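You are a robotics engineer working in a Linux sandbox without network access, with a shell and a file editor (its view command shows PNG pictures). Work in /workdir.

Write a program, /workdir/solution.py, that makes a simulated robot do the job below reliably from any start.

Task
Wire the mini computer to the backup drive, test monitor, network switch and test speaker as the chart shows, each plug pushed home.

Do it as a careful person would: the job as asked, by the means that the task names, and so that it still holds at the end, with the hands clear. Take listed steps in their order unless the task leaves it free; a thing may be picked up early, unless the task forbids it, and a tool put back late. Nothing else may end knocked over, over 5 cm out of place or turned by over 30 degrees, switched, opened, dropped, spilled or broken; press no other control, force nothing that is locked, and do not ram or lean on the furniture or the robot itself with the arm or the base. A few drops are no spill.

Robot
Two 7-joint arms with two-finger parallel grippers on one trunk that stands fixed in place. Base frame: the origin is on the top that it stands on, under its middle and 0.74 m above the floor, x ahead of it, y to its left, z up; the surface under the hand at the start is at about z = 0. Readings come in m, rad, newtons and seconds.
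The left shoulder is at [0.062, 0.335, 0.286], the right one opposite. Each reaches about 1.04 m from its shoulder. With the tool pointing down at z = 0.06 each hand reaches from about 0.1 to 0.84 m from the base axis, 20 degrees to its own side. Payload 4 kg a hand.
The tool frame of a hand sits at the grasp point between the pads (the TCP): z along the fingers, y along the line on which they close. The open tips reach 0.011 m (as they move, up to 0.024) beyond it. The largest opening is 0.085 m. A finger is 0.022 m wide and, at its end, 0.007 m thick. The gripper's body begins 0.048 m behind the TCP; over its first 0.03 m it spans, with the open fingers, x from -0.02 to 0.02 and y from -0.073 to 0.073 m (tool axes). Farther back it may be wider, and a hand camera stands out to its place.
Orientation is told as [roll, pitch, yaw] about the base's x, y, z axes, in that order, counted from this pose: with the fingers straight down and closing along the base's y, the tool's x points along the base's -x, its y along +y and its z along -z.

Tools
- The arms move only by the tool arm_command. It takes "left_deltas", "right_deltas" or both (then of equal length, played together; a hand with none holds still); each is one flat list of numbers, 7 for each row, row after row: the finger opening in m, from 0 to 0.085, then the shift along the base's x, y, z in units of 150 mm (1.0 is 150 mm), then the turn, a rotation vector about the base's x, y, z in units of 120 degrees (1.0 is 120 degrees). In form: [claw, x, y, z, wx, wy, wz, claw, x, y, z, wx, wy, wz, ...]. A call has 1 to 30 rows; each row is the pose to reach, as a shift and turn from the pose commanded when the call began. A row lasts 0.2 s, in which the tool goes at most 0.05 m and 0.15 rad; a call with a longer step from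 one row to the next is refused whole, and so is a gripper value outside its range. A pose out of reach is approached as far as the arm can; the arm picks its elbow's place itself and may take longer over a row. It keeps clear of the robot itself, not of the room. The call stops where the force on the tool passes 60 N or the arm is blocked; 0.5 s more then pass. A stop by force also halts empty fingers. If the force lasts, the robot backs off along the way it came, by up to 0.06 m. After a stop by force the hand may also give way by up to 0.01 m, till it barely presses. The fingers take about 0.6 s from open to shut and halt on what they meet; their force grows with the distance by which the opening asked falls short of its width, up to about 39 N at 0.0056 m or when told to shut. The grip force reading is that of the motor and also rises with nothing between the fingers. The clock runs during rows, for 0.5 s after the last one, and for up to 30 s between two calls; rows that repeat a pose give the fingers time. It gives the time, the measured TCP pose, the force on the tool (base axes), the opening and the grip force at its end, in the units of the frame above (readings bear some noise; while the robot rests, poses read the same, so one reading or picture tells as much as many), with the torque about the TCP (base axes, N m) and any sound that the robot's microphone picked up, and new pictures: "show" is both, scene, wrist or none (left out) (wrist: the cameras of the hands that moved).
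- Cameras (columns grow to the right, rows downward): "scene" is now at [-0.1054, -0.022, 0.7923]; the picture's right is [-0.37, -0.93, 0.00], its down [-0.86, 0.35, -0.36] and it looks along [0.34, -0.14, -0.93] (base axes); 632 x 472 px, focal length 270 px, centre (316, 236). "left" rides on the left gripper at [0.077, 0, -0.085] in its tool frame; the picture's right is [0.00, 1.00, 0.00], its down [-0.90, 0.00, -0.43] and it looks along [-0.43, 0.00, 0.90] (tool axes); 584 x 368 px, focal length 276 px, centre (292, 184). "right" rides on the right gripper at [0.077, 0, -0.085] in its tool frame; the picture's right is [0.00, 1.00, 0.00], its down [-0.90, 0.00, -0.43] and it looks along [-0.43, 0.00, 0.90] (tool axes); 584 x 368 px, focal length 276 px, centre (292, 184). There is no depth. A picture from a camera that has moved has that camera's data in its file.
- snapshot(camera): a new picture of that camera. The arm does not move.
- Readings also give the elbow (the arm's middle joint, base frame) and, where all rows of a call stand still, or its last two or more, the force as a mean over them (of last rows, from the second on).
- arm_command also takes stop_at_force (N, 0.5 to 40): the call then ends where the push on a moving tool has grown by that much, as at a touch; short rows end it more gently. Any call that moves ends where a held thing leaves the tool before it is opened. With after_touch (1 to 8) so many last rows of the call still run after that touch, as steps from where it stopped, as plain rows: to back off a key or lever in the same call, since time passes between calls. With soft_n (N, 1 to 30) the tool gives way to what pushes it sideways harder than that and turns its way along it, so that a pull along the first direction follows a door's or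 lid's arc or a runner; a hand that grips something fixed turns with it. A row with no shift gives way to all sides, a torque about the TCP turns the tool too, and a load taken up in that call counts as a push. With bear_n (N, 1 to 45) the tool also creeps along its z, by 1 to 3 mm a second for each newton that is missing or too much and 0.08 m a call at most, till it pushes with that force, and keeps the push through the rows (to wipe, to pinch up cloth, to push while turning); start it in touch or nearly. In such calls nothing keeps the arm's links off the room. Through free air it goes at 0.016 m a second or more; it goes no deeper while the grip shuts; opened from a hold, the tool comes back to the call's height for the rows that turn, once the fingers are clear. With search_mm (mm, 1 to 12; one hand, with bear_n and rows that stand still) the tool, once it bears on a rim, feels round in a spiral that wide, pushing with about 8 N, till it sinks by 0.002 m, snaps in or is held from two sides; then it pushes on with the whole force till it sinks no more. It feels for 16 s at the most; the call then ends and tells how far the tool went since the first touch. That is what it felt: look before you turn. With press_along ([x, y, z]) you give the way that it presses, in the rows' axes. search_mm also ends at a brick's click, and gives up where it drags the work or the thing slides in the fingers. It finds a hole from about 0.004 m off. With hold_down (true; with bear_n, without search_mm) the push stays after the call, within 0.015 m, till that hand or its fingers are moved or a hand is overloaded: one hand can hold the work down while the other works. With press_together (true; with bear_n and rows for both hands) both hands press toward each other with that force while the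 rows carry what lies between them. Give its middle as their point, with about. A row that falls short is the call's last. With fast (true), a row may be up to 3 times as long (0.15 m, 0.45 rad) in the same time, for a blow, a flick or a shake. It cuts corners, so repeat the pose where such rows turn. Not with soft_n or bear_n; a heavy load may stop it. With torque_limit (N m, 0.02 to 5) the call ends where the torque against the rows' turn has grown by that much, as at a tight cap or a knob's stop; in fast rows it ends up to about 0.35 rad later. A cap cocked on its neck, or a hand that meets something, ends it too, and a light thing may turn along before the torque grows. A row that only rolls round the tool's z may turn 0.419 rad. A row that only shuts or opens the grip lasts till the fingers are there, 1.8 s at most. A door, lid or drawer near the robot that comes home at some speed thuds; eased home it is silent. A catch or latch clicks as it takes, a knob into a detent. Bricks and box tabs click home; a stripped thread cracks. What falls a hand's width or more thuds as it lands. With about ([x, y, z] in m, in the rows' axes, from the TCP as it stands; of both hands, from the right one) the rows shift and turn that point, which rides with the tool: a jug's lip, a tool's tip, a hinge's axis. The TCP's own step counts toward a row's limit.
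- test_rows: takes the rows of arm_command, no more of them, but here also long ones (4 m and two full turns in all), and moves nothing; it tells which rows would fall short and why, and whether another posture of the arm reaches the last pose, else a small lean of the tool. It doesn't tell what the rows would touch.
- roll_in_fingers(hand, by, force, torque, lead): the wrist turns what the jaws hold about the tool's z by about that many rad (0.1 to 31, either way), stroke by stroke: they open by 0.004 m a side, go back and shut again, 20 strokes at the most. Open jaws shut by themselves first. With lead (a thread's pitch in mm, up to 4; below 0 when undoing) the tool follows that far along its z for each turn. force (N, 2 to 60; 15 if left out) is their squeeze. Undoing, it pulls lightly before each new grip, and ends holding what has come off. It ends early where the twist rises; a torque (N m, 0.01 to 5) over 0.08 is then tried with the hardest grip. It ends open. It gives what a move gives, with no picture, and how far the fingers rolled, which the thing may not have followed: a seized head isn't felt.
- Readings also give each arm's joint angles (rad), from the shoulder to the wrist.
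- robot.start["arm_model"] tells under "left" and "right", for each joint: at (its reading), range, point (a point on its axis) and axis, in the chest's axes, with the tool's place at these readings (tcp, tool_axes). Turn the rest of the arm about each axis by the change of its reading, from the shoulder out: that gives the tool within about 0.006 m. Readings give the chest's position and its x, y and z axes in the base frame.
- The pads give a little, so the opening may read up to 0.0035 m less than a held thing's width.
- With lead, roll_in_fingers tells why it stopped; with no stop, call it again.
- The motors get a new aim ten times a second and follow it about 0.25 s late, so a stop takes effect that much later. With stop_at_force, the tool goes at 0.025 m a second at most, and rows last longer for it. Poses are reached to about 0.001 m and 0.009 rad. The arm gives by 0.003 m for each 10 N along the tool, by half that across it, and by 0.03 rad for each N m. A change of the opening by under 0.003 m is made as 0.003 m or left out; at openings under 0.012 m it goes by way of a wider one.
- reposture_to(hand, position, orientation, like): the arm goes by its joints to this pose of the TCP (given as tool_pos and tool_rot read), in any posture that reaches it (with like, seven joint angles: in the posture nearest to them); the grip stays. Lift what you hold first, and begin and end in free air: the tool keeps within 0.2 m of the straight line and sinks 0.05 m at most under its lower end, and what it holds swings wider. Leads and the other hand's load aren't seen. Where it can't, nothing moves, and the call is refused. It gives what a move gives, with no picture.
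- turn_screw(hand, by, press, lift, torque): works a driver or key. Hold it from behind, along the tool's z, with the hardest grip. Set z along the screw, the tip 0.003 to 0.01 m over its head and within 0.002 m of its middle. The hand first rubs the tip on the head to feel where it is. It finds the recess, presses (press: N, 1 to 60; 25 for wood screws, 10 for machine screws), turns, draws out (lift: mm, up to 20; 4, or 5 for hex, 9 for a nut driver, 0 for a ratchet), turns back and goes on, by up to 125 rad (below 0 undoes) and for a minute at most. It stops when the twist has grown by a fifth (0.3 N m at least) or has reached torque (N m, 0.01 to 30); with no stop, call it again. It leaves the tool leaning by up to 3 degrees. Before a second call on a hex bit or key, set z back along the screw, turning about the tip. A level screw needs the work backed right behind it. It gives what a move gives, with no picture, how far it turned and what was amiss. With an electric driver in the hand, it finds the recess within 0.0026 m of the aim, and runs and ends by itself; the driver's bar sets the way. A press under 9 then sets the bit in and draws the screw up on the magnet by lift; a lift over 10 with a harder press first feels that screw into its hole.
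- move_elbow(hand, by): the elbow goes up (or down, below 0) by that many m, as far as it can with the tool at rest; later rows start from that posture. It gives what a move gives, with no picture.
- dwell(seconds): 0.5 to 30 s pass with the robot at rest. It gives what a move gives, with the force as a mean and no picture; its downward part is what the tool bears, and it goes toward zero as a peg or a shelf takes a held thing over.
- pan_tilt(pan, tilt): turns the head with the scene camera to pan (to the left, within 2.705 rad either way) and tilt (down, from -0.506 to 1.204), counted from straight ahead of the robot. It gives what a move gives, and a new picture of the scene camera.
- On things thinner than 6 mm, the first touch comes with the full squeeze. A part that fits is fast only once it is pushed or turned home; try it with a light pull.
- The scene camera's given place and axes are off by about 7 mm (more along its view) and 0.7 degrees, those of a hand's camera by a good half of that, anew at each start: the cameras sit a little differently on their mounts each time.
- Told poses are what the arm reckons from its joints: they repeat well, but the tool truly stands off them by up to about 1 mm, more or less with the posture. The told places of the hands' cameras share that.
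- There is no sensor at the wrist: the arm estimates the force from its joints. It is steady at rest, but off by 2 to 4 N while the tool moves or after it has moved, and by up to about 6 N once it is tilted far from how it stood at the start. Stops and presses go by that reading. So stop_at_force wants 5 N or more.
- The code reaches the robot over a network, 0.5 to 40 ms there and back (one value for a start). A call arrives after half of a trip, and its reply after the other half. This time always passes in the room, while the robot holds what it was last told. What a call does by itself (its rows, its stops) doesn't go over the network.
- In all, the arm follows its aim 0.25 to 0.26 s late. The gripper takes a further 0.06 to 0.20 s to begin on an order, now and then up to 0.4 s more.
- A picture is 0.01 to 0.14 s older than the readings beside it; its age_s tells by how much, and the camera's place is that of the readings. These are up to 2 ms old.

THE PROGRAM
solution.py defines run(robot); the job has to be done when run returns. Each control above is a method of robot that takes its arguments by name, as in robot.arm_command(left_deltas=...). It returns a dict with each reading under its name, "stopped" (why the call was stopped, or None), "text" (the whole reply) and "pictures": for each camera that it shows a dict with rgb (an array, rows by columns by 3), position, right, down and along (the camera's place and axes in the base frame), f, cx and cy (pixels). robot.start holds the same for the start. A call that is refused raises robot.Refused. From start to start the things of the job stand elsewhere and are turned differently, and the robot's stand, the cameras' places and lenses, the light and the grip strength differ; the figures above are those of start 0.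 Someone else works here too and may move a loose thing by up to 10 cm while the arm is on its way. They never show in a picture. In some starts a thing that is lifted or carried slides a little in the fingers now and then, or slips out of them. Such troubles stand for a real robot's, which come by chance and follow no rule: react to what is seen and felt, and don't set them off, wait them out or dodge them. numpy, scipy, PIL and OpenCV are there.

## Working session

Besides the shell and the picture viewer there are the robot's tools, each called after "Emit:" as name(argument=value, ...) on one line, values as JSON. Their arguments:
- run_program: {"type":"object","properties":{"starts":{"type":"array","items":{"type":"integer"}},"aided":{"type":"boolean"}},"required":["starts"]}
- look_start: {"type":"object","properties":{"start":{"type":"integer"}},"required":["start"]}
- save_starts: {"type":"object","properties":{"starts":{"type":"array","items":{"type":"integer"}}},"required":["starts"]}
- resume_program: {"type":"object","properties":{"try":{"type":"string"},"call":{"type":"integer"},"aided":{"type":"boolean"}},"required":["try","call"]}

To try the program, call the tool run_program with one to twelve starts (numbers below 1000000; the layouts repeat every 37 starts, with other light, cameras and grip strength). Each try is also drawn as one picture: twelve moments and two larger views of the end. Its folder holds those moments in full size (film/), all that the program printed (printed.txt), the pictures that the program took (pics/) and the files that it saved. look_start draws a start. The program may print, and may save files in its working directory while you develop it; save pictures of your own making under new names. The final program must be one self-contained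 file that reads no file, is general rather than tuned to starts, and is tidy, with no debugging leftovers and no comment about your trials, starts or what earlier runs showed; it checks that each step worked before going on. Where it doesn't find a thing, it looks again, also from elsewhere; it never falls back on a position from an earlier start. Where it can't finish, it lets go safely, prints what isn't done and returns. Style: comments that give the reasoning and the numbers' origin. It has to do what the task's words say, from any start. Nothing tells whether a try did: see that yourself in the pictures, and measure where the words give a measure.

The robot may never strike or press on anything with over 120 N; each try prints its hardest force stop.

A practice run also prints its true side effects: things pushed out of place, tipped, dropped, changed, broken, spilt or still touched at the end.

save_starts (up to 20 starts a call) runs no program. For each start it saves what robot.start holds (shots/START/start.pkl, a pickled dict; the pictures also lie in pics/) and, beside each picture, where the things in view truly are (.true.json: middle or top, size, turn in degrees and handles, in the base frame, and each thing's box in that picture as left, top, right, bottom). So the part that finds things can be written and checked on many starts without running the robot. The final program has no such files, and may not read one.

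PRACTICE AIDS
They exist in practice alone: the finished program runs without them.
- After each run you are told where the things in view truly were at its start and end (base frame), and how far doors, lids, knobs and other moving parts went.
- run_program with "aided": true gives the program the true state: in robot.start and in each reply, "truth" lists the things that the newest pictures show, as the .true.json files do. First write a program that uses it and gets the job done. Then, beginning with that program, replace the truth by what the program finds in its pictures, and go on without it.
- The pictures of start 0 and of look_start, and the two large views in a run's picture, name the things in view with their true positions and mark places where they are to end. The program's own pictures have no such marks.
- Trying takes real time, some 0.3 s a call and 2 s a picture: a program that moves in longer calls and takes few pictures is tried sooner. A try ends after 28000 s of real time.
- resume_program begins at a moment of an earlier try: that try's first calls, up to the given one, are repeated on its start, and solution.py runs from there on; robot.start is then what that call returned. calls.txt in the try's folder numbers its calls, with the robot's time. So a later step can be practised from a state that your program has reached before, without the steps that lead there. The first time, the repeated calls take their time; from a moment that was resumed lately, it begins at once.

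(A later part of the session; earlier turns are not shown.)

```bash
cd /workdir && cat src/70_grip.py src/80_find.py src/82_plan.py
```

```text
# ----------------------------------------------------------- ways to hold a plug
CARRY_HEIGHT = 0.075    # of a carried plug: the fingertips pass over plugs that are in their sockets
HOVER = 0.06            # from this far above its grip a hand sees a plug clear of its fingers
APPROACH = 0.015        # from this far before the socket, it shows between the fingers


def on_socket(frame):
    """Whether a plug's pose is at the height of the sockets rather than on the table."""
    return frame[2, 3] > SOCKET_HEIGHT / 2


class Grip(collections.namedtuple("Grip", "hand colour lean back clearance gap")):
    """The pads' middle is back from the body's front; the fingertips keep a clearance to the table
    and come down a gap away from the body."""

    @property
    def tool(self):
        """The tool's pose in the plug's frame."""
        lean = np.radians(self.lean)
        # The fingertips are 22 mm wide, with corners rounded by 4 mm.
        below_axis = LEADS[self.colour].height / 2 - self.clearance - 0.007 * abs(np.sin(lean))
        return pose(-self.back, lean=self.lean) @ DOWN @ pose(z=below_axis / np.cos(lean) - FINGERTIP)

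    @property
    def opening(self):
        return LEADS[self.colour].width + 2 * self.gap

    def crowding(self, plug, covered):
        """How many cables' worth of the covered table points (1 mm apart) lie in the fingers' way."""
        x, y, _ = place(inv(plug), covered).T
        swept = (np.abs(x + self.back) < 0.013) & (np.abs(y) < self.opening / 2 + 0.009)
        # High fingertips pass over cables that lie on the table, but not over hanging ones.
        return swept.sum() / 50 * (0.3 if self.clearance > 0.004 else 1)


def grips(hand, colour, start, target, by_cable):
    """The grips worth trying on a way, each with a penalty for how far it is from the best one.

    A plug that is only to be moved may also be taken by the cable behind it.
    """
    if on_socket(target):    # the pads stay behind the body's front, and reach as far below its axis as they can
        choices = range(-10, 31, 5), (0.020, 0.025, 0.015), (-0.003 if on_socket(start) else 0.001,)
    else:
        choices = range(-40, 41, 10), (0.015, 0.024, 0.006), (0.001, 0.0052)
    for lean, back, clearance, gap in itertools.product(*choices, (0.007, 0.0035)):
        penalty = ((lean - 7) / 22) ** 2 + 0.3 * (back != choices[1][0]) + 0.5 * (clearance > 0.001)
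        yield penalty + 0.3 * (gap < 0.007), Grip(hand, colour, lean, back, clearance, gap)
    for lean in choices[0] if by_cable else ():
        yield ((lean - 7) / 22) ** 2 + 2.5, Grip(hand, colour, lean, BODY + 0.028, 0.001, 0.005)


class Leg(collections.namedtuple("Leg", "grip start target detour")):
    """A plug's way from one pose to another in one grip; the detour keeps it off the devices."""

    @property
    def way(self):
        """The plug's stops: it leaves backwards, as it may touch a device, and enters a socket straight."""
        last = [self.target]
        if on_socket(self.target):
            if on_socket(self.start):
                return [self.start, self.target]
            last.insert(0, self.target @ pose(-LEADS[self.grip.colour].tip - APPROACH))
        high = [at_height(self.start @ pose(-0.012), CARRY_HEIGHT), at_height(last[0], CARRY_HEIGHT)]
        if self.detour:
            high[1:1] = [pose(-self.detour) @ frame for frame in high]
        return [self.start, *high, *last]


def tool_stops(legs):
    """The tool's stops from above the plug to the end of the last leg."""
    stops = [frame @ leg.grip.tool for leg in legs for frame in leg.way]
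    return [pose(z=HOVER) @ stops[0], *stops]


# ------------------------------------------------------------ finding things
FOUND_FRONT = 0.45      # a front matches by 0.6 or more, other print by 0.3 at most
FOUND_PLUG = 0.55       # a plug in full sight matches by 0.65 or more, a bend of cable by 0.4
TABLE, TABLE_REACH = pose(0.25, -0.08), 600     # the square (mm) of table that is mapped


class Lookout(Bench):
    """Keeps track of the devices, the loose plugs and the cables."""

    def __init__(self, robot):
        super().__init__(robot)
        self.ends = []
        self.loose = {colour: [] for colour in LEADS}
        self.cover = {colour: np.zeros((2 * TABLE_REACH + 1,) * 2, bool) for colour in LEADS}   # where leads lie

    def hide_seated(self, view):
        for end in self.seated:
            view.hide(place(self.socket(end), np.r_[body_corners(end.colour), root_corners()]))

    def without_leads(self, view):
        """The view with seated plugs and coloured cables left out, to match a front in."""
        shares = colour_maps(view)
        coloured = np.maximum.reduce([shares["red"], shares["yellow"], shares["green"]]) > 0.4
        view = copy.copy(view)
        view.free = view.free * ~ndimage.binary_dilation(coloured, iterations=2)
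        self.hide_seated(view)
        return view

    def hide_devices(self, view):
        """Leaves the devices and their plugs out of a view, to find loose plugs in."""
        for name, frame in self.devices.items():
            for front, back, width, top in DEVICES[name].boxes:
                view.hide(place(frame, box((front - 0.002, back + 0.1), (-width / 2 - 0.004, width / 2 + 0.004),
                                           (0, top + 0.003))))
        self.hide_seated(view)

    def find_devices(self, names):
        """Looks along the row until these fronts are found; later rounds look from elsewhere."""
        rounds = [(0.37, 20, 0.26, (0.22, 0.0, -0.2, -0.42)), (0.33, 10, 0.3, (-0.5, -0.3, -0.1, 0.1, 0.3)),
                  (0.42, 25, 0.3, (0.35, 0.15, -0.05, -0.25, -0.45))]
        matches = dict.fromkeys(names, 0)
        for x, lean, depth, ys in rounds:
            for y in ys:
                unsure = [name for name in names if matches[name] < 0.6]
                if not unsure:
                    return
                with contextlib.suppress(Setback):
                    view = self.without_leads(self.look_at(pose(x, y, 0.03), lean, depth))
                    for name in unsure:
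                        frame, match, share = search_front(view, name, pose(x, y), 0.08, 0.2, 18)
                        if match > FOUND_FRONT and share > 0.5 and match * share > matches[name]:
                            self.devices[name], matches[name] = frame, match * share
            if all(matches.values()):
                return
        raise Setback("not found: " + ", ".join(name for name in names if not matches[name]))

    def survey(self, name):
        """Measures a device's pose from close by; looks for it anew if it is gone from there."""
        for lean in (20, 10, 25):
            view = self.look_at(self.devices[name] @ pose(-0.01, 0, 0.03), lean, 0.22)
            frame, match, share = search_front(self.without_leads(view), name, self.devices[name], 0.015, 0.02, 9)
            if match > FOUND_FRONT and share > 0.25:
                self.devices[name] = frame
                return view
            self.find_devices([name])
        raise Setback(f"the {name}'s front cannot be made out")

    def read_chart(self):
        """Reads the chart behind the computer. The leads' kinds leave three things open:
        which USB socket, which audio socket and which port of the switch."""
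        for left, depth in itertools.product((-0.045, 0.06, -0.15, 0.17, -0.26), (0.36, 0.44)):
            view = self.look_at(pose(*self.devices["computer"][:2, 3] + [0.25, left], 0.17), 35, depth)
            usb, audio, port = (read_choice(view, "USB ", "12"), read_choice(view, "", ("OUT", "MIC")),
                                read_choice(view, "SWITCH: ", "1234"))
            if usb and audio and port:
                self.ends = [End("computer", "USB " + usb), End("drive", "USB"),
                             End("computer", "VIDEO"), End("monitor", "VIDEO"),
                             End("computer", "LAN"), End("switch", port),
                             End("computer", audio), End("speaker", "IN")]
                return
        raise Setback("the chart cannot be read")

    def gap(self, view, end):
        """How far a plug stands out of its socket, or infinity if there is none in it."""
        share = colour_maps(view)[end.colour]
        gaps = np.arange(-0.002, LEADS[end.colour].tip, 0.00025)
        matches = [plug_match(view, share, end.colour, self.socket(end) @ pose(-gap)) for gap in gaps]
        return gaps[np.argmax(matches)] if max(matches) > 0.3 else np.inf

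    def on_table(self, frame):
        """Whether a place lies before the row of devices, rather than on the next table."""
        ys = [device[1, 3] for device in self.devices.values()]
        return min(ys) - 0.18 < frame[1, 3] < max(ys) + 0.2

    def missing(self, colour):
        return 2 - sum(end.colour == colour for end in self.seated)

    def scan(self, target, lean=-15, least=FOUND_PLUG):
        """Looks down on a place and notes the loose plugs and the cables round it."""
        view = self.look_at(at_height(target, 0), lean, 0.27)
        self.hide_devices(view)
        shares = colour_maps(view)
        sight = table_map(view, view.free, TABLE, 0.004, TABLE_REACH) > 0.9
        for colour, share in shares.items():
            self.cover[colour][sight] = table_map(view, share, TABLE, 0.004, TABLE_REACH)[sight] > 0.6
            found = [frame for frame, match in find_plugs(view, share, colour, target, 170)
                     if match > least and self.on_table(frame)]
            unseen = [frame for frame in self.loose[colour]
                      if all(distance(frame, new) > 0.025 for new in found) and distance(frame, target) > 0.1]
            self.loose[colour] = (found + unseen)[:self.missing(colour)]

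    def covered(self, colours):
        """The table points, 1 mm apart, on which these leads lie."""
        rows, columns = np.nonzero(np.any([self.cover[colour] for colour in colours], axis=0))
        return np.c_[columns - TABLE_REACH, rows - TABLE_REACH, 0 * rows] / 1000 + TABLE[:3, 3]

    def sweep(self, colours):
        """Looks all over the table, from several sides, until the loose plugs of these colours are known."""
        ys = [device[1, 3] for device in self.devices.values()]
        rounds = [(0.29, -15, FOUND_PLUG), (0.33, 10, FOUND_PLUG), (0.18, -25, FOUND_PLUG), (0.28, -5, 0.42)]
        for number, (x, lean, least) in enumerate(rounds):
            for y in np.linspace(min(ys) + 0.03, max(ys) - 0.03, 4 + number % 2)[::1 if number % 2 == 0 else -1]:
                if all(len(self.loose[colour]) == self.missing(colour) for colour in colours):
                    return
                with contextlib.suppress(Setback):
                    self.scan(pose(x, y), lean, least)
        if any(len(self.loose[colour]) < self.missing(colour) for colour in colours):
            raise Setback("a plug is nowhere to be seen")

    def plug_for(self, end):
        """Of a lead's loose plugs, the left one goes to the left socket."""
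        ends = sorted((other for other in self.ends if other.colour == end.colour and other not in self.seated),
                      key=lambda other: self.socket(other)[1, 3])
        return sorted(self.loose[end.colour], key=lambda frame: frame[1, 3])[ends.index(end)]

    def locate(self, end):
        """The plug for an end, freshly seen from straight above."""
        for _ in range(3):
            self.sweep([end.colour])
            expected = self.plug_for(end)
            self.scan(pose(*(expected @ pose(-BODY / 2))[:2, 3]))
            self.sweep([end.colour])
            if distance(self.plug_for(end), expected) < 0.04:
                break
        return self.plug_for(end)


# ------------------------------------------------------------------ planning
class Loop:
    """The U that a lead makes between two poses of its plugs, seen from above."""

    def __init__(self, colour, near, far):
        back = pose(-LEADS[colour].depth)
        self.corners = np.array([near, near @ back, far @ back, far])[:, :2, 3]
        self.cable = np.concatenate([np.linspace(a, b, 30) for a, b in itertools.pairwise(self.corners)])
        self.hangs = on_socket(near)

    def hinders(self, plug):
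        """How much it is in the way to another plug, from 0 to 1."""
        points = place(plug, box((0.005, -BODY / 2, -BODY - 0.005), [0], [0]))[:, :2]
        gaps = spatial.distance.cdist(points, self.cable).min(1)
        if self.hangs:      # then it also traps what lies within it
            gaps[beyond_outline(self.corners, points) < 0] /= 2
        return np.interp(gaps.min(), [0.018, 0.036], [1, 0])     # the open fingers reach 0.027 to each side


def cables_by(plug, covered, reach=0.016):
    """How many cables' worth of covered points lie this close to a plug's axis: they may pass under it and tilt it."""
    x, y, _ = place(inv(plug), covered).T
    return np.sum((x > -BODY - 0.006) & (x < 0.01) & (np.abs(y) < reach)) / 60


class Planner(Lookout):
    """Chooses the next plug, and the hand, the grips and the way for it."""

    def __init__(self, robot):
        super().__init__(robot)
        self.failed = collections.defaultdict(list)     # for each end, the plans that came to nothing
        self.known = {}         # what has been worked out for the plan in the making

    def other_end(self, end):
        return next(other for other in self.ends if other.colour == end.colour and other != end)

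    def where(self, end):
        """The pose of an end's plug; its socket stands in for one that has been lost from sight."""
        if end in self.seated or len(self.loose[end.colour]) < self.missing(end.colour):
            return self.socket(end)
        return self.plug_for(end)

    def lead_with(self, end, plug):
        """An end's lead as it would lie with its plug there."""
        return Loop(end.colour, plug, self.where(self.other_end(end)))

    def in_way(self, end):
        """The ends whose loose plugs would come under this end's cable, or whose cable lies across its plug."""
        if end in self.seated:
            return []
        plug, loop = self.where(end), self.lead_with(end, self.socket(end))
        others = [other for other in self.ends if other.colour != end.colour and other not in self.seated]
        return sorted((other for other in others if loop.hinders(self.where(other)) > 0.4
                       or cables_by(plug, self.covered([other.colour]), 0.003) > 0.25),
                      key=lambda other: distance(self.where(other), plug))

    def next_end(self, waiting):
        """The leads are finished in their order. But while something is in the way of the
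        next end, later leads go into the computer, which clears the crowded table before it."""
        early = [end for end in waiting if end.device == "computer" and self.other_end(end) in waiting]
        return next((end for end in waiting[:1] + early if not self.in_way(end)), waiting[0])

    def around(self, colour, plug):
        """The covered table points round a loose plug, without those of the plug itself and its root."""
        own = self.covered([colour])
        aside = np.abs(place(inv(plug), own)[:, 1]) > LEADS[colour].width / 2 + 0.002
        points = np.r_[own[aside], self.covered(set(LEADS) - {colour})]
        return points[np.linalg.norm(points - plug[:3, 3], axis=1) < 0.09]

    def fits(self, grip, plug):
        """Whether a hand can stand at a plug's pose at all: a quick test before whole ways are tried."""
        key = grip.hand, grip.lean, grip.back, plug.tobytes()
            tool = plug @ grip.tool
            self.known[key] = (spare_reach(grip.hand.side, tool) > 0
                               and not self.collides(grip.hand, [tool], LEADS[grip.colour].width))

    def way_cost(self, legs):
        for leg in legs:
            aloft = through([frame for frame in leg.way if frame[2, 3] == CARRY_HEIGHT], 0.01)
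            if aloft and self.in_solid([place(frame, [LEADS[leg.grip.colour].tip, 0, 0]) for frame in aloft], 0.005):
                return np.inf
        return self.cost(legs[0].grip.hand, tool_stops(legs), legs[0].grip.opening)

    def best_leg(self, end, hand, start, targets, covered=np.empty((0, 3)), onward=(), by_cable=False):
        """The cheapest leg to one of the (penalty, target), with its cost and that of the legs that follow."""
        options = []
        for penalty, grip in grips(hand, end.colour, start, targets[0][1], by_cable):
            if not self.fits(grip, start):
                continue
            # What has failed counts against a grip, so that the next try differs.
            penalty += 4 * grip.crowding(start, covered) + sum(
                (legs[0].grip.back == grip.back) + 0.5 * (legs[0].grip.gap == grip.gap)
                + 0.5 * (legs[0].grip.lean == grip.lean) for legs in self.failed[end] if not on_socket(targets[0][1]))
            options += [(penalty + extra + 10 * detour, Leg(grip, start, target, detour))
                        for extra, target in targets for detour in (0, 0.04) if self.fits(grip, target)]
        costs = {}

        def cost(leg):
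            key = leg.grip.lean, leg.grip.back, id(leg.target), leg.detour    # the rest hardly changes the reach
            if key not in costs:
                costs[key] = self.way_cost([leg, *onward])
            return costs[key]

        return cheapest(options, cost)

    def spots(self, end, plug):
        """Places to set a plug down on that do not stretch its lead, with a penalty for each."""
        colour, socket = end.colour, self.socket(end)
        anchor = self.socket(self.other_end(end))
        # A lead is about 0.1 m longer than its sockets are apart; half of that may be used.
        length = distance(anchor, socket) + 0.05 if self.other_end(end) in self.seated else np.inf
        others = self.covered(set(LEADS) - {colour})
        for x, y, yaw in itertools.product(np.arange(0.20, 0.38, 0.025), np.arange(-0.18, 0.181, 0.02),
                                           (0, -30, 30, -60, 60)):
            spot = pose(x, socket[1, 3] + y, LEADS[colour].height / 2, yaw=yaw)
            if (self.on_table(spot) and distance(spot @ pose(-BODY), anchor @ pose(-BODY)) < length
                    and not self.in_solid(place(spot, [[0.015, 0, 0], [-BODY, 0, 0]]), 0.012)
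                    and all(distance(spot, other) > 0.06 for other in self.loose[colour] if other is not plug)):
                yield (5 * (distance(spot, plug) + distance(spot, socket)) + (yaw / 60) ** 2
                       + 3 * cables_by(spot, others) + 2 * sum(
                           distance(spot, legs[0].target) < 0.03 for legs in self.failed[end])), spot

    def shift(self, end, plug):
        """The cost and the leg that leave a plug clear of the other leads, now and as they are plugged in."""
        others = [other for other in self.ends if other.colour != end.colour]
        loops = [self.lead_with(other, self.socket(other)) for other in others if other.device == "computer"]
        loops += [Loop(other.colour, self.socket(other), self.socket(self.other_end(other)))
                  for other in others if other.device == "computer"]
        victims = [self.where(other) for other in others if other not in self.seated]
        spots = []
        for penalty, spot in self.spots(end, plug):
            own = self.lead_with(end, spot)
            trouble = sum(loop.hinders(spot) for loop in loops) + sum(map(own.hinders, victims))
            spots.append((penalty + 4 * trouble + 4 * (distance(spot, plug) < 0.02), spot))
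        spots, covered = sorted(spots, key=first)[:12], self.around(end.colour, plug)
        return min((self.best_leg(end, hand, plug, spots, covered, by_cable=True) for hand in self.hands if spots),
                   key=first, default=(np.inf, None))

    def staged(self, end, plug, spot, sockets, covered):
        """The (cost, legs) that set a plug down at a spot and grip it anew, or leave it there for the other hand."""
        for hand, other in itertools.permutations(self.hands):
            onward_cost, onward = self.best_leg(end, hand, spot, sockets)
            if onward is None:
                continue
            cost, leg = self.best_leg(end, hand, plug, [(0, spot)], covered, [onward])
            # Once let go, a plug springs back from a turn, and some way from a shift too.
            sprung = pose(y=-0.03 * MIRROR[hand.side]) @ spot
            if leg is not None:
                yield 1 + cost + onward_cost / 2, [leg, onward]
            elif abs(heading(inv(plug) @ spot)) < 25 and self.best_leg(end, hand, sprung, sockets)[1]:
                cost, leg = self.best_leg(end, other, plug, [(0, spot)], covered)
                yield 3 + cost + onward_cost, [leg]

    def plan(self, end, plug):
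        """The legs that take a plug to its socket, or at least to a better place.

        One leg does where the plug lies flat and an arm can push it home in the grip that it picks it up with.
        """
        self.known.clear()
        # The audio plug is round, so the hand may lean sideways about it.
        rolls = (0, -15, 15, -30, 30, 40) if end.colour == "green" else (0,)
        sockets = [((roll / 20) ** 2, self.socket(end) @ pose(roll=roll)) for roll in rolls]
        if on_socket(plug):
            ways = [self.best_leg(end, hand, socket @ inv(self.socket(end)) @ plug, [(penalty, socket)])
                    for hand in self.hands for penalty, socket in sockets]
            return best_of([(cost, [leg]) for cost, leg in ways])
        covered = self.around(end.colour, plug)
        doubt = 2 * len(self.failed[end]) + 3 * cables_by(plug, self.covered(set(LEADS) - {end.colour}))
        ways = [self.best_leg(end, hand, plug, sockets, covered) for hand in self.hands]
        plans = [(cost + doubt, [leg]) for cost, leg in ways]
        for penalty, spot in sorted(self.spots(end, plug), key=first)[:200]:
            if penalty + 2 > min(map(first, plans)) or len(plans) > 14:
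                break
            plans += [(penalty + cost, legs) for cost, legs in self.staged(end, plug, spot, sockets, covered)]
        if min(map(first, plans)) > 9:      # cables hang over its body, or the fingers have no room there
            cost, leg = self.shift(end, plug)
            plans.append((cost + 5, [leg]))
        return best_of(plans)


def best_of(plans):
    """The legs of the cheapest of these (cost, legs)."""
    cost, legs = min(plans, key=first)
    if cost == np.inf:
        raise Setback("no arm can take the plug there")
    return legs
```

```bash
cd /workdir && cat src/84_work.py; cat t22.py; cat t21.py
```

```text
# ------------------------------------------------------------------ the work
FIRM_PUSH = 50          # N: a plug takes 45 at most, and a call is stopped at 60
HOME = 0.0016           # a plug that is home seems to stand out by 1 mm at most, one before its catch by 2 or more
# Aims at a socket, left and up: its mouth forgives 1.3 mm sideways, 1.2 mm too low and 3 mm too high.
AIMS = [(0, 0.0007), (0.0018, 0.0007), (-0.0018, 0.0007), (0, 0.0035), (0, -0.002)]


class Wiring(Planner):
    """Takes the plugs to their sockets."""

    def __init__(self, robot):
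        super().__init__(robot)
        self.backed = {}        # the poses in which devices stood against the rail

    def shove(self, name, sideways):
        """Pushes a device's front with shut fingers, going that far to the left for each step ahead.

        Tells whether it met the rail. Does nothing where no hand has room.
        """
        middle = pose(*self.devices[name][:2, 3], 0.02)     # below the sockets, above the loose leads
        options = []
        for hand, lean, roll in itertools.product(self.hands, (15, 22, 29), (0, -15, 15, -30, 30)):
            tool = pose(lean=lean, roll=roll) @ DOWN @ pose(0.011, 0, -FINGERTIP)
            stops = [middle @ pose(x, x * sideways, z) @ tool for x, z in ((-0.02, 0.08), (-0.02, 0), (-0.007, 0), (0.06, 0))]
            options.append((((lean - 15) / 30) ** 2 + (roll / 20) ** 2, (hand, stops[:3], 0, stops[3:])))
        _, best = cheapest(options, lambda option: self.cost(*option))
        if best is None:
            return True
        hand, stops, _, far = best
        self.bring(hand, stops + far, 0)
        hand.go(*stops[1:], stop_at_force=TOUCH)
        at_rail = not hand.move(*far, step=0.004, stop_at_force=40)    # the computer slides at about 30 N
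        self.devices[name] = pose(*place(hand.at, [-0.011, 0, FINGERTIP])[:2])
        hand.move(pose(-0.02) @ hand.at)
        self.survey(name)
        return at_rail

    def back_up(self, name):
        """Sets a device flat against the rail behind it, which then takes the push of its plugs.

        One that touches with a corner would swing round under a plug and jam it. Its front
        has to go sideways by its depth times the skew, in the 24 mm that build up the push.
        """
        if any(end.device == name for end in self.seated) or (
                name in self.backed and distance(self.backed[name], self.devices[name]) < 0.002):
            return
        at_rail = False
        for _ in range(4):
            skew = np.radians(heading(self.devices[name]))
            if at_rail and abs(skew) < 0.025:
                break
            at_rail = self.shove(name, at_rail * 0.12 * skew / 0.024)
        self.backed[name] = self.devices[name]

    def grasp(self, grip, plug):
        """Lowers the open fingers round a plug and shuts them; gives its pose in the tool frame."""
        hand = grip.hand
        hand.go(plug @ grip.tool, step=0.01, rest=1, stop_at_force=TOUCH)
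        hand.move(opening=0, rest=4)
        if abs(hand.opening - (LEADS[grip.colour].width if grip.back < BODY else CABLE)) > 0.0015:
            raise Setback("the fingers did not shut on the plug alone")
        # Shutting, the pads bring the plug into line; lengthwise, in height and in pitch it stays put.
        offset = grip.tool @ inv(hand.at) @ plug
        return inv(grip.tool) @ pose(offset[0, 3], 0, offset[2, 3], lean=pitch(offset))

    def pick(self, legs):
        """Takes hold of the plug at the start of its legs, after a last look from just above."""
        grip, plug = legs[0].grip, legs[0].start
        view = self.bring(grip.hand, tool_stops(legs), grip.opening)
        if not on_socket(plug):
            self.hide_devices(view)
            share = colour_maps(view)[grip.colour]
            plug, match = max((fit_lying(view, share, grip.colour, plug @ pose(x)) for x in (0, -0.004, 0.004)),
                              key=lambda fit: fit[1])
            if match < 0.42 or distance(plug, legs[0].start) > 0.012:
                raise Setback("the plug is no longer where it was")
        grip.hand.go(pose(z=0.03) @ plug @ grip.tool, stop_at_force=TOUCH)
        return self.grasp(grip, plug)

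    def carry(self, leg, held):
        """Takes a held plug to just before its socket, or down on to the table."""
        hand = leg.grip.hand
        way = [frame @ inv(held) for frame in leg._replace(start=hand.at @ held).way[1:]]
        hand.go(*way[:-1], step=0.02, rest=2, look=on_socket(leg.target), stop_at_force=TOUCH)
        if not on_socket(leg.target):
            hand.move(pose(z=0.0005) @ way[-1], step=0.01, stop_at_force=8)

    def regrip(self, old, new, spot):
        """Changes the grip on a plug that has been set down, which lets it settle flat.

        Its stiff cable would turn it away, so the pads stay within 2 mm of it.
        """
        hand, colour = new.hand, new.colour
        hand.move(opening=LEADS[colour].width + 0.004, rest=3)
        halfway = new._replace(lean=(old.lean + new.lean) / 2, back=(old.back + new.back) / 2, clearance=0.003)
        hand.go(spot @ halfway.tool, spot @ new.tool, step=0.005, rest=2, look=True, stop_at_force=TOUCH)
        return self.grasp(new, spot @ pose(held_shift(View(hand), colour, inv(hand.at) @ spot)))

    def press(self, hand, held, socket, tip, aim):
        """Pushes a plug straight in till it snaps home or sticks; gives how deep its tip got."""
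        goal = np.array([max(-tip - 0.002, (inv(socket) @ hand.at @ held)[0, 3]), *aim, 0, 0, 0])
        hand.go(socket @ nudge(goal) @ inv(held), rest=1)
        unloaded = hand.force
        while True:
            # The arm gives by 0.6 mm a newton, so each step adds little more than 3 N.
            goal[0] += 0.002
            moved = hand.move(socket @ nudge(goal) @ inv(held))
            plug = inv(socket) @ hand.at @ held
            depth, force = tip + plug[0, 3], (hand.force - unloaded) @ socket[:3, :3]
            if "snap" in hand.reply["text"]:    # the catch takes up to 4 mm before the plug bottoms
                hand.move(socket @ pose(0.003) @ nudge(goal) @ inv(held))
                return tip, True
            # Held up at the front it has missed; the first 2.5 mm of the socket take up to 20 N.
            limit = np.interp(depth, [0.0003, 0.0015, 0.003], [18, 30, FIRM_PUSH])
            if not moved or -force[0] > limit or depth > tip + 0.04:
                return depth, False
            # Under load the hand sinks, drifts and tilts, which would jam the plug. So half of the
            # side force is given way to, at 2.3 N a millimetre, and most of the tilt is taken back.
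            goal[1:3] += 0.5 * force[1:] / 2300
            goal[3:] -= 0.7 * turn_between(np.eye(4), plug)

    def aim(self, end, leg, held):
        """From just before a socket, measures it and the held plug afresh; gives both poses."""
        hand, lead, name = leg.grip.hand, LEADS[end.colour], end.device
        view = View(hand)
        held = held @ pose(held_shift(view, end.colour, held))
        if not 0.013 < leg.grip.back + (leg.grip.tool @ held)[0, 3] < 0.029:
            raise Setback("the plug has slid in the fingers")     # they would meet the device, or barely hold
        view = self.without_leads(view)
        view.hide(place(hand.at @ held, box((-BODY - 0.06, lead.tip), (-lead.width / 2, lead.width / 2),
                                            (-lead.height / 2, lead.height / 2))))
        for side in (1, -1):    # far to the side, the camera's small errors shift the print by millimetres
            view.hide(place(self.socket(end), box([0], (side * 0.045, side * 0.25), (-0.04, 0.04))))
        frame, match, _ = search_front(view, name, self.devices[name], 0.004, 0.004, 0,
                                       left=DEVICES[name].sockets[end.label].left, trust=0.03)
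        if match < 0.4:
            raise Setback("the socket is no longer where it was")
        return frame @ inv(self.devices[name]) @ leg.target, held

    def insert(self, end, leg, held):
        """Feels for the socket's mouth and pushes the plug in; tells whether it snapped home."""
        hand, tip = leg.grip.hand, LEADS[end.colour].tip
        socket, held = self.aim(end, leg, held)
        for aim in AIMS:
            depth, snapped = self.press(hand, held, socket, tip, aim)
            if depth > 0.0035:      # pulling at it now would drag a light device along
                return snapped
            hand.move(hand.at)
            hand.move(socket @ pose(-tip - APPROACH) @ inv(held), step=0.004, rest=1)
        raise Setback("the plug did not find its way in")

    def follow(self, end, legs):
        """Takes a plug along its legs; tells whether it snapped home.

        After a setback it is laid back on the table rather than dropped.
        """
        hand, held = legs[0].grip.hand, self.pick(legs)
        if on_socket(legs[0].start):
            return self.press(hand, held, legs[0].target, LEADS[end.colour].tip, (0, 0))[1]
        for before, leg in zip([None, *legs], legs):
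            if before:
                held = self.regrip(before.grip, leg.grip, leg.start)
            try:
                self.carry(leg, held)
                if on_socket(leg.target):
                    return self.insert(end, leg, held)
            except Setback:
                if hand.opening > 0.005:
                    self.carry(leg._replace(target=leg.start), held)
                raise
        return False

    def take(self, end, plug, legs):
        """Follows a plan, lets go and notes where the plug now is; tells whether it snapped home."""
        hand, colour = legs[0].grip.hand, end.colour
        try:
            snapped = self.follow(end, legs)
        except Setback:
            self.failed[end].append(legs)
            raise
        finally:
            if hand.told_opening == 0:
                hand.move(hand.at, rest=2)      # opened under load, the hand would spring against the device
                hand.move(opening=max(LEADS[colour].width, hand.opening) + 0.008, rest=3)
        self.loose[colour] = [frame for frame in self.loose[colour] if frame is not plug]
        if on_socket(legs[-1].target):
            self.seated.add(end)
        else:
            self.loose[colour].append(legs[-1].target)
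        return snapped

    def make_room(self, end):
        """Moves an end's plug out of the way of the other leads."""
        plug = self.locate(end)
        self.known.clear()
        cost, leg = self.shift(end, plug)
        self.take(end, plug, best_of([(cost, [leg])]))

    def connect(self, end):
        """One try at an end. A plug that stuck half way is gripped anew, in line with its socket, and pushed on."""
        gap = self.gap(self.survey(end.device), end)
        if gap < np.inf:
            self.seated.add(end)
            plug = self.socket(end) @ pose(-gap)
        else:
            self.seated.discard(end)
            self.attempt(self.back_up, end.device)
            plug = self.locate(end)
        if self.take(end, plug, self.plan(end, plug)) or gap < HOME:    # or it looked home and bore a firm push
            self.home.add(end)

    def check(self, name):
        """Looks whether a device's plugs are still home."""
        view = self.survey(name)
        self.home -= {end for end in self.home if end.device == name and self.gap(view, end) > HOME}

    def attempt(self, step, *arguments):
        """Tells whether a step went through."""
        try:
            step(*arguments)
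        except (Setback, self.robot.Refused) as trouble:
            print("Setback:", trouble)
            return False
        return True

    def prepare(self):
        steps = [(self.calibrate, hand) for hand in self.hands[::-1]]
        steps += [(self.find_devices, list(DEVICES)), (self.read_chart,)]
        return all(any(self.attempt(*step) for _ in range(2)) for step in steps)

    def wire(self):
        """Works in rounds: an end that gives trouble waits till the other leads are out of its way."""
        self.attempt(self.survey, "computer")
        self.attempt(self.back_up, "computer")
        self.attempt(self.sweep, LEADS)
        tries, shifts = collections.Counter(), collections.Counter()
        for allowed in (3, 6, 9):
            while waiting := [end for end in self.ends if end not in self.home and tries[end] < allowed]:
                if sum(end.device == "computer" and end not in self.seated for end in self.ends) > 1:
                    for left in (-0.12, 0.12):      # moving one plug drags others about
                        self.attempt(self.scan, pose(-0.1, left) @ pose(*self.devices["computer"][:2, 3]))
                end = self.next_end(waiting)
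                if obstacles := [other for other in self.in_way(end) if shifts[other] < 3]:
                    shifts[obstacles[0]] += 1
                    self.attempt(self.make_room, obstacles[0])
                else:
                    tries[end] += 1
                    self.attempt(self.connect, end)
            for name in DEVICES:
                self.attempt(self.check, name)
            if len(self.home) == len(self.ends):
                return


def run(robot):
    job = Wiring(robot)
    if job.prepare():
        job.wire()
    for hand in job.hands:
        job.attempt(job.park, hand)
    undone = [f"{end.device} {end.label}" for end in job.ends if end not in job.home]
    if undone or not job.ends:
        print("Not done:", ", ".join(undone) or "no lead is plugged in")
    else:
        print("All plugs are home.")
from t21 import *
def held_fit(view, colour, held, pivot, off=(-0.0007,0,0),sig=4):
    lead = LEADS[colour]
    slope = np.gradient(np.log(blur(view.rgb, 0.7) + 10), axis=0)
    change, glint = np.linalg.norm(slope, axis=2), -np.gradient(slope.mean(2), axis=0)
    shifts, leans = np.arange(-0.02, 0.014, 0.00025), np.arange(-24, 24.1, 0.5)
    turns = np.array([pose(pivot, lean=lean) @ pose(-pivot) for lean in leans])
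    def along_edge(image, x, side, across):
        edge = box([x], np.multiply(across, lead.width), [side * lead.height / 2])
        points = np.array([place(turn, edge) for turn in turns])[:, None] + np.outer(shifts, [1, 0, 0])[:, None]
        strength = np.clip(sample(image, view.pixels(place(view.tool @ held, points))).mean(2), 0, None)
        return ndimage.gaussian_filter1d(strength, sig, axis=1)
    middle = np.linspace(-0.3, 0.3, 7)
    match = np.cbrt(along_edge(change, off[0], 1, middle) * along_edge(glint, -BODY+off[1], 1, middle)
                    * along_edge(change, -BODY+off[2], -1, [-0.42, -0.38, -0.34, 0.34, 0.38, 0.42]))
    i,j=np.unravel_index(match.argmax(),match.shape)
    return held@pose(shifts[j])@turns[i],match.max()
if __name__=='__main__':
  for sig in (4,2.5):
    for c in LEADS:
        R=[]
        for d in D:
            if d['colour']!=c:continue
            v=d['view'];back=(inv(d['held']))[0,3]
            h,m=held_fit(v,c,d['held'],-.02,sig=sig);P=v.tool@h;e=inv(P)@d['true']
            R.append((pitch(d['true']),pitch(P)-pitch(d['true']),*(e[[0,2],3]*1000),m))
        R=np.array(R);print(sig,c,len(R),'med',np.median(R,0)[1:].round(2),'sd',R.std(0)[1:].round(2),'minmatch',R[:,4].min().round(3))
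        print('   err',*np.sort(R[:,1]).round(0).astype(int)); print('   tilted',[tuple(r[:4].round(1).tolist()) for r in R if abs(r[0])>2.5])
from off import *
import pickle,os,sys
def collect(runs):
    D=[]
    for run in runs:
        for n,tag,v,r in views(run):
            if tag!='carried':continue
            P=v.tool@r['held'];T=[t for t in r['truth'] if t['name']==r['colour']+' plug']
            if not T:continue
            t=min(T,key=lambda t:np.linalg.norm(t['centre']-P[:3,3]))
            true=pose(*t['centre'],yaw=t['yaw']+90,lean=t['tilt']-90)@pose(.015-LEADS[r['colour']].tip/2)
            v.rgb=v.rgb.astype(np.uint8);v.grey=None;v.free=v.free.astype(np.uint8)
            D.append(dict(run=run,n=n,view=v,held=r['held'],colour=r['colour'],true=true))
    return D
if not os.path.exists('helds.pkl'):
    pickle.dump(collect(['016_start%d'%k for k in range(10)]+['015_start14','015_start17']+['017_start%d'%k for k in (3,4,5,14)]),open('helds.pkl','wb'))
D=pickle.load(open('helds.pkl','rb'))
for d in D:v=d['view'];v.rgb=v.rgb.astype(np.float32);v.grey=v.rgb.mean(2);v.free=v.free.astype(np.float32)
if __name__=='__main__':
    ims=[]
    for c in LEADS:
        S=sorted([d for d in D if d['colour']==c],key=lambda d:-abs(pitch(d['true'])))
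        for d in S[:3]+S[-1:]+S[-9:-8]+S[-17:-16]:
            v=d['view'];u0,v0=v.pixels(place(v.tool@d['held'],[-.015,0,0])).astype(int)
            im=cv2.resize(v.rgb[v0-62:v0+58,u0-36:u0+36],None,fx=3,fy=3,interpolation=cv2.INTER_CUBIC)
            im=np.clip(im*(220/np.percentile(im,99.5)),0,255).astype(np.uint8)
            for p in v.pixels(place(d['true'],body_corners(c))):cv2.circle(im,tuple(((p-[u0-36,v0-62]+.5)*3).astype(int).tolist()),2,(0,255,255),-1)
            im=im[::-1,::-1].copy();cv2.putText(im,'%.0f'%pitch(d['true']),(5,20),0,.7,(0,255,255),2);ims.append(im)
    sheet(ims,8,scale=1)
```

```bash
cd /workdir && cat off.py | head -60; cat probes.py; cat harness.py; cat mk.sh sm.sh lg.sh; time python3 t21.py
```

```text
import glob,os
for f in sorted(glob.glob('/workdir/src/[1-8]*.py')):exec(compile(open(f).read(),f,'exec'))
from dev import *
np.set_printoptions(precision=3,suppress=True,linewidth=200)
class FH(Hand):
    def __init__(s,rep,side=None,mount=None):
        rep=dec(rep);s.side=side or list(rep['pictures'])[0];s._read(rep);s.mount=mount
def ps(T):
    e=Rotation.from_matrix(T[:3,:3]).as_euler('ZXY',degrees=True)
    return '(%.1f %.1f %.1f | y%.1f l%.1f r%.1f)'%(*(T[:3,3]*1000),e[0],-e[2],e[1])
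def views(run):
    "list of (n,tag,View,reply) with calibrated mounts"
    L=[(n,r,FH(r)) for n,name,kw,r in load(run)[1:] if r['pictures']];M={}
    for side in('left','right'):
        V=[View(h) for n,r,h in L if h.side==side and (r.get('tag') in('cal','plugs','chart') if run<'008' else r.get('tag')=='cal')]
        M[side]=fit_mount(V) if V else None
        if V and M[side] is None:print('no mount',run,side)
    for n,r,h in L:h.mount=M[h.side]
    return [(n,r.get('tag'),View(h),r) for n,r,h in L]
def old(run):
    L=pickle.load(open(f'runs/{run}/log.pkl','rb'))
    M=pickle.load(open('m0.pkl','rb'))
    return [(i,t,View(FH(r,s,M[s])),r) for i,(s,t,r) in enumerate(L)]
def tdev(rep,name):
    for t in rep['truth']:
        if name in t['name'] and 'yaw' in t and 'plug' not in t['name']:return pose(*t['centre'][:2],yaw=t['yaw']+90)@pose(-.06)
def tplugs(rep,col):
    return [pose(*t['centre'][:2],t['centre'][2],yaw=t['yaw']+90)@pose(.015-LEADS[col].tip/2) for t in rep['truth'] if t['name']==col+' plug']
SURV=['007_start%d'%k for k in (1,4,9,11,14,15,17,19)]
# ======================================================= dev probes (not in the final program)
def _tag(cls,name,fn):
    f=getattr(cls,name)
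    def g(self,*a,**k):
        n=len(_LOG);r=f(self,*a,**k);fn(self,r,n,*a,**k);return r
    setattr(cls,name,g)
def _cal(self,r,n,hand):
    for e in _LOG[n:]:
        if e[3]['pictures']:e[3]['tag']='cal'
def _truth(colour,T):
    "true plug nearest to T, in T's frame"
    P=[pose(*t['centre'],yaw=t['yaw']+90)@pose(.015-LEADS[colour].tip/2) for t in _LOG[-1][3].get('truth',[]) if t['name']==colour+' plug' and 'yaw' in t]
    return 'true '+_ps(inv(T)@min(P,key=lambda p:distance(p,T))) if P else ''
def _tdev(name,T):
    return ['true '+_ps(inv(T)@pose(*t['centre'][:2],yaw=t['yaw']+90)@pose(-.06)) for t in _LOG[-1][3].get('truth',[]) if name in t['name'] and 'yaw' in t]
def _s(T):return '(%.0f %.0f y%.0f)'%(*(T[:2,3]*1000),heading(T))
def _press(s,r,n,hand,held,so,tip,aim):
    out=[];F0=None
    for e in _LOG[n:]:
        h=Hand.__new__(Hand);h.side=hand.side;h._read(e[3])
        if F0 is None:F0=h.force;continue
        p=(inv(so)@h.at@held)[:3,3]*1000;F=(h.force-F0)@so[:3,:3]
        out.append('%.1f:%.0f'%(p[0],-F[0]))
    note('PRESS',np.array(aim)*1000,'SNAP' if r[1] else 'NO','peak',max(int(o.split(':')[1]) for o in out),p.round(1),F.round(0),' '.join(out))
_tag(Bench,'calibrate',_cal)
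_tag(Lookout,'scan',lambda s,r,n,*a,**k:(_LOG[-1][3].update(tag='scan',devices=dict(s.devices),seated=[tuple(e) for e in s.seated]),note('SCAN',{c[0]:[_s(f) for f in v] for c,v in s.loose.items()})))
_tag(Lookout,'survey',lambda s,r,n,name:(_LOG[-1][3].update(tag='survey',device=name,frame=s.devices[name],seated=[tuple(e) for e in s.seated]),note('SURVEY',name,_ps(s.devices[name]),*_tdev(name,s.devices[name]))))
_tag(Lookout,'gap',lambda s,r,n,view,end:note('GAP',tuple(end),'%.2f'%(r*1000),_truth(end.colour,s.socket(end))))
_tag(Planner,'plan',lambda s,r,n,end,plug:note('PLAN',tuple(end),r[0].grip.hand.side,*[(tuple(l.grip)[2:],_s(l.start),_ps(l.target),l.detour) for l in r],'cpu %.0f'%_time.process_time()))
_tag(Wiring,'grasp',lambda s,r,n,grip,*a:(_LOG[-1][3].update(tag='grip',held=r,colour=grip.colour),note('HELD',_ps(grip.tool@r),_truth(grip.colour,grip.hand.at@r))))
def _carry(s,r,n,leg,held):
    for e in _LOG[n:]:
        if e[3]['pictures']:e[3].update(tag='carried',held=held,colour=leg.grip.colour)
    if on_socket(leg.target):note('CARRIED',_truth(leg.grip.colour,leg.grip.hand.at@held))
_tag(Wiring,'carry',_carry)
_tag(Wiring,'press',_press)
_fh=held_shift
def held_shift(*a):
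    r=_fh(*a);note('SHIFT %.1f'%(r*1000));return r
_tag(Lookout,'read_chart',lambda s,r,n:(_LOG[-1][3].update(tag='chart'),note('CHART',[e.label for e in s.ends])))
_tag(Lookout,'find_devices',lambda s,r,n,names:note('DEV',{n:_s(f) for n,f in s.devices.items()}))
_print=print
def print(*a,**k):
    if k or not str(a[0]).startswith('Setback'):_print(*a,**k)
    else:note('SETBACK',*a[1:])
_tag(Planner,'shift',lambda s,r,n,end,plug:note('MOVE',tuple(end),'%.1f'%r[0],*([r[1].grip.hand.side,tuple(r[1].grip)[2:],_s(plug),_s(r[1].target)] if r[1] else [])))

# ======================================================= dev harness (not in the final program)
import pickle as _pickle, time as _time, traceback as _tb
_OUT=open('out.txt','w');_LOG=[]
np.set_printoptions(precision=4,suppress=True,linewidth=220)
def note(*a):print(*a,file=_OUT,flush=True)
def _ps(T):
    e=Rotation.from_matrix(T[:3,:3]).as_euler('ZXY',degrees=True)
    return '(%.1f %.1f %.1f | y%.1f l%.1f r%.1f)'%(*(T[:3,3]*1000),e[0],-e[2],e[1])
class _Rec:
    def __init__(s,robot):
        s._r=robot;s.start=robot.start;s.Refused=robot.Refused;s.n=0;s._keep('start',{},robot.start)
    def _keep(s,name,kw,rep):
        r={k:v for k,v in rep.items() if k!='pictures'}
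        r['pictures']={c:dict(p,rgb=cv2.imencode('.png',np.ascontiguousarray(p['rgb']))[1]) for c,p in (rep.get('pictures') or {}).items()}
        _LOG.append((s.n,name,kw,r))
    def __getattr__(s,name):
        f=getattr(s._r,name)
        def g(**kw):
            s.n+=1
            try:rep=f(**kw)
            except s.Refused as e:
                note('#%d'%s.n,name,'REFUSED',e);raise
            s._keep(name,kw,rep)
            side=kw.get('hand') or ('left' if 'left_deltas' in kw else 'right')
            known=('stops so far','time_s','left_','right_','chest','head','truth','left joints','right joints')
            extra=[l[:260] for l in rep['text'].split('\n') if l and not l.startswith(known)]
            if side+'_tool_pos' in rep:
                T=np.eye(4);T[:3,:3]=Rotation.from_euler('xyz',rep[side+'_tool_rot']).as_matrix();T[:3,3]=rep[side+'_tool_pos']
                note('#%d'%s.n,name[:3],side[0],'t%.0f'%rep['time_s'],_ps(T),'F',np.round(rep[side+'_ft_force'],1),'o%.1f'%(rep[side+'_opening']*1000),'q',np.round(rep[side+'_joint angles'],1),'ey%.2f'%rep[side+'_elbow'][1],'PIC' if rep.get('pictures') else '',*extra)
            else:note('#%d'%s.n,name,*extra)
            return rep
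        return g
_run=run
def run(robot):
    global REC
    REC=_Rec(robot);t=_time.process_time()
    try:_run(REC)
    except Exception:
        note(_tb.format_exc());print(_tb.format_exc()[-400:])
    finally:
        note('cpu %.0f'%(_time.process_time()-t))
        _pickle.dump(_LOG,open('log.pkl','wb'))
python3 build.py src/[1-8]*.py "$@" probes.py harness.py && python3 -c "import solution"
# one line per start: order, peaks, setbacks
for d in runs/$1_start*; do python3 - $d <<'P'
import sys,re
N={"('computer', 'USB 2')":'W',"('drive', 'USB')":'W2',"('computer', 'VIDEO')":'R',"('monitor', 'VIDEO')":'R2',"('computer', 'LAN')":'Y',"('switch', '3')":'Y2',"('computer', 'OUT')":'G',"('speaker', 'IN')":'G2'}
s=sys.argv[1].split('start')[1]+':';n=''
for l in open(sys.argv[1]+'/out.txt'):
    if l[0]=='#':
        n=l.split()[0]
        if 'passed its limit' in l:s+=' !60N'+n
        if 'thud' in l:s+=' !thud'+n
        if 'REFUSED' in l:s+=' !refused'+n
    e=[v for k,v in N.items() if k in l]
    if l.startswith('PLAN'):s+=' '+e[0]+('l' if ' left ' in l else 'r')+('+' if l.count("', 0")>1 else '')+('' if '36.0 |' in l else '>')
    if l.startswith('MOVE'):s+=' [%s %s]'%(e[0],' '.join(re.findall(r'\([-\d]+ [-\d]+ y[-\d]+\)',l))+n)
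    if l.startswith('PRESS'):s+='/'+('' if 'SNAP' in l else 'no')+re.search(r'peak (-?\d+)',l)[1]
    if l.startswith('SETBACK'):s+=' {'+l[8:-1][:40]+n+'}'
    if l.startswith('Traceback'):s+=' CRASH'
    if l.startswith('cpu'):s+=' '+l.strip()
print(s)
P
done
grep -v "^#" runs/$1/out.txt | grep -v "^SCAN\|^SURVEY\|^GAP.*inf" | sed 's/ l-0.0 r0.0//g; s/ l0.0 r0.0//g' | cut -c1-${2:-200}
real	0m1.506s
user	0m1.307s
sys	0m0.369s
```

```bash
cd /workdir && cat dev.py; ls -t v | head -3
```

```text
import pickle,cv2,numpy as np,glob
def load(run):
    L=pickle.load(open(f'runs/{run}/log.pkl','rb'))
    return L
def rgb(p):return cv2.imdecode(p['rgb'],cv2.IMREAD_COLOR) if p['rgb'].ndim<3 else p['rgb']
def dec(r):
    r=dict(r);r['pictures']={c:dict(p,rgb=rgb(p)) for c,p in r['pictures'].items()};return r
def sheet(ims,n,fn='v/a.png',scale=1):
    h=max(i.shape[0] for i in ims);w=max(i.shape[1] for i in ims)
    ims=[i if i.ndim==3 else np.dstack([i]*3) for i in ims]
    ims=[np.pad(np.clip(i,0,255).astype(np.uint8),((0,h-i.shape[0]+2),(0,w-i.shape[1]+2),(0,0))) for i in ims]
    ims+=[ims[0]*0]*(-len(ims)%n)
    im=np.vstack([np.hstack(ims[i:i+n]) for i in range(0,len(ims),n)])
    if scale!=1:im=cv2.resize(im,None,fx=scale,fy=scale,interpolation=cv2.INTER_AREA if scale<1 else cv2.INTER_CUBIC)
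    cv2.imwrite(fn,im[...,::-1])
a.png
m4.png
m3.png
```

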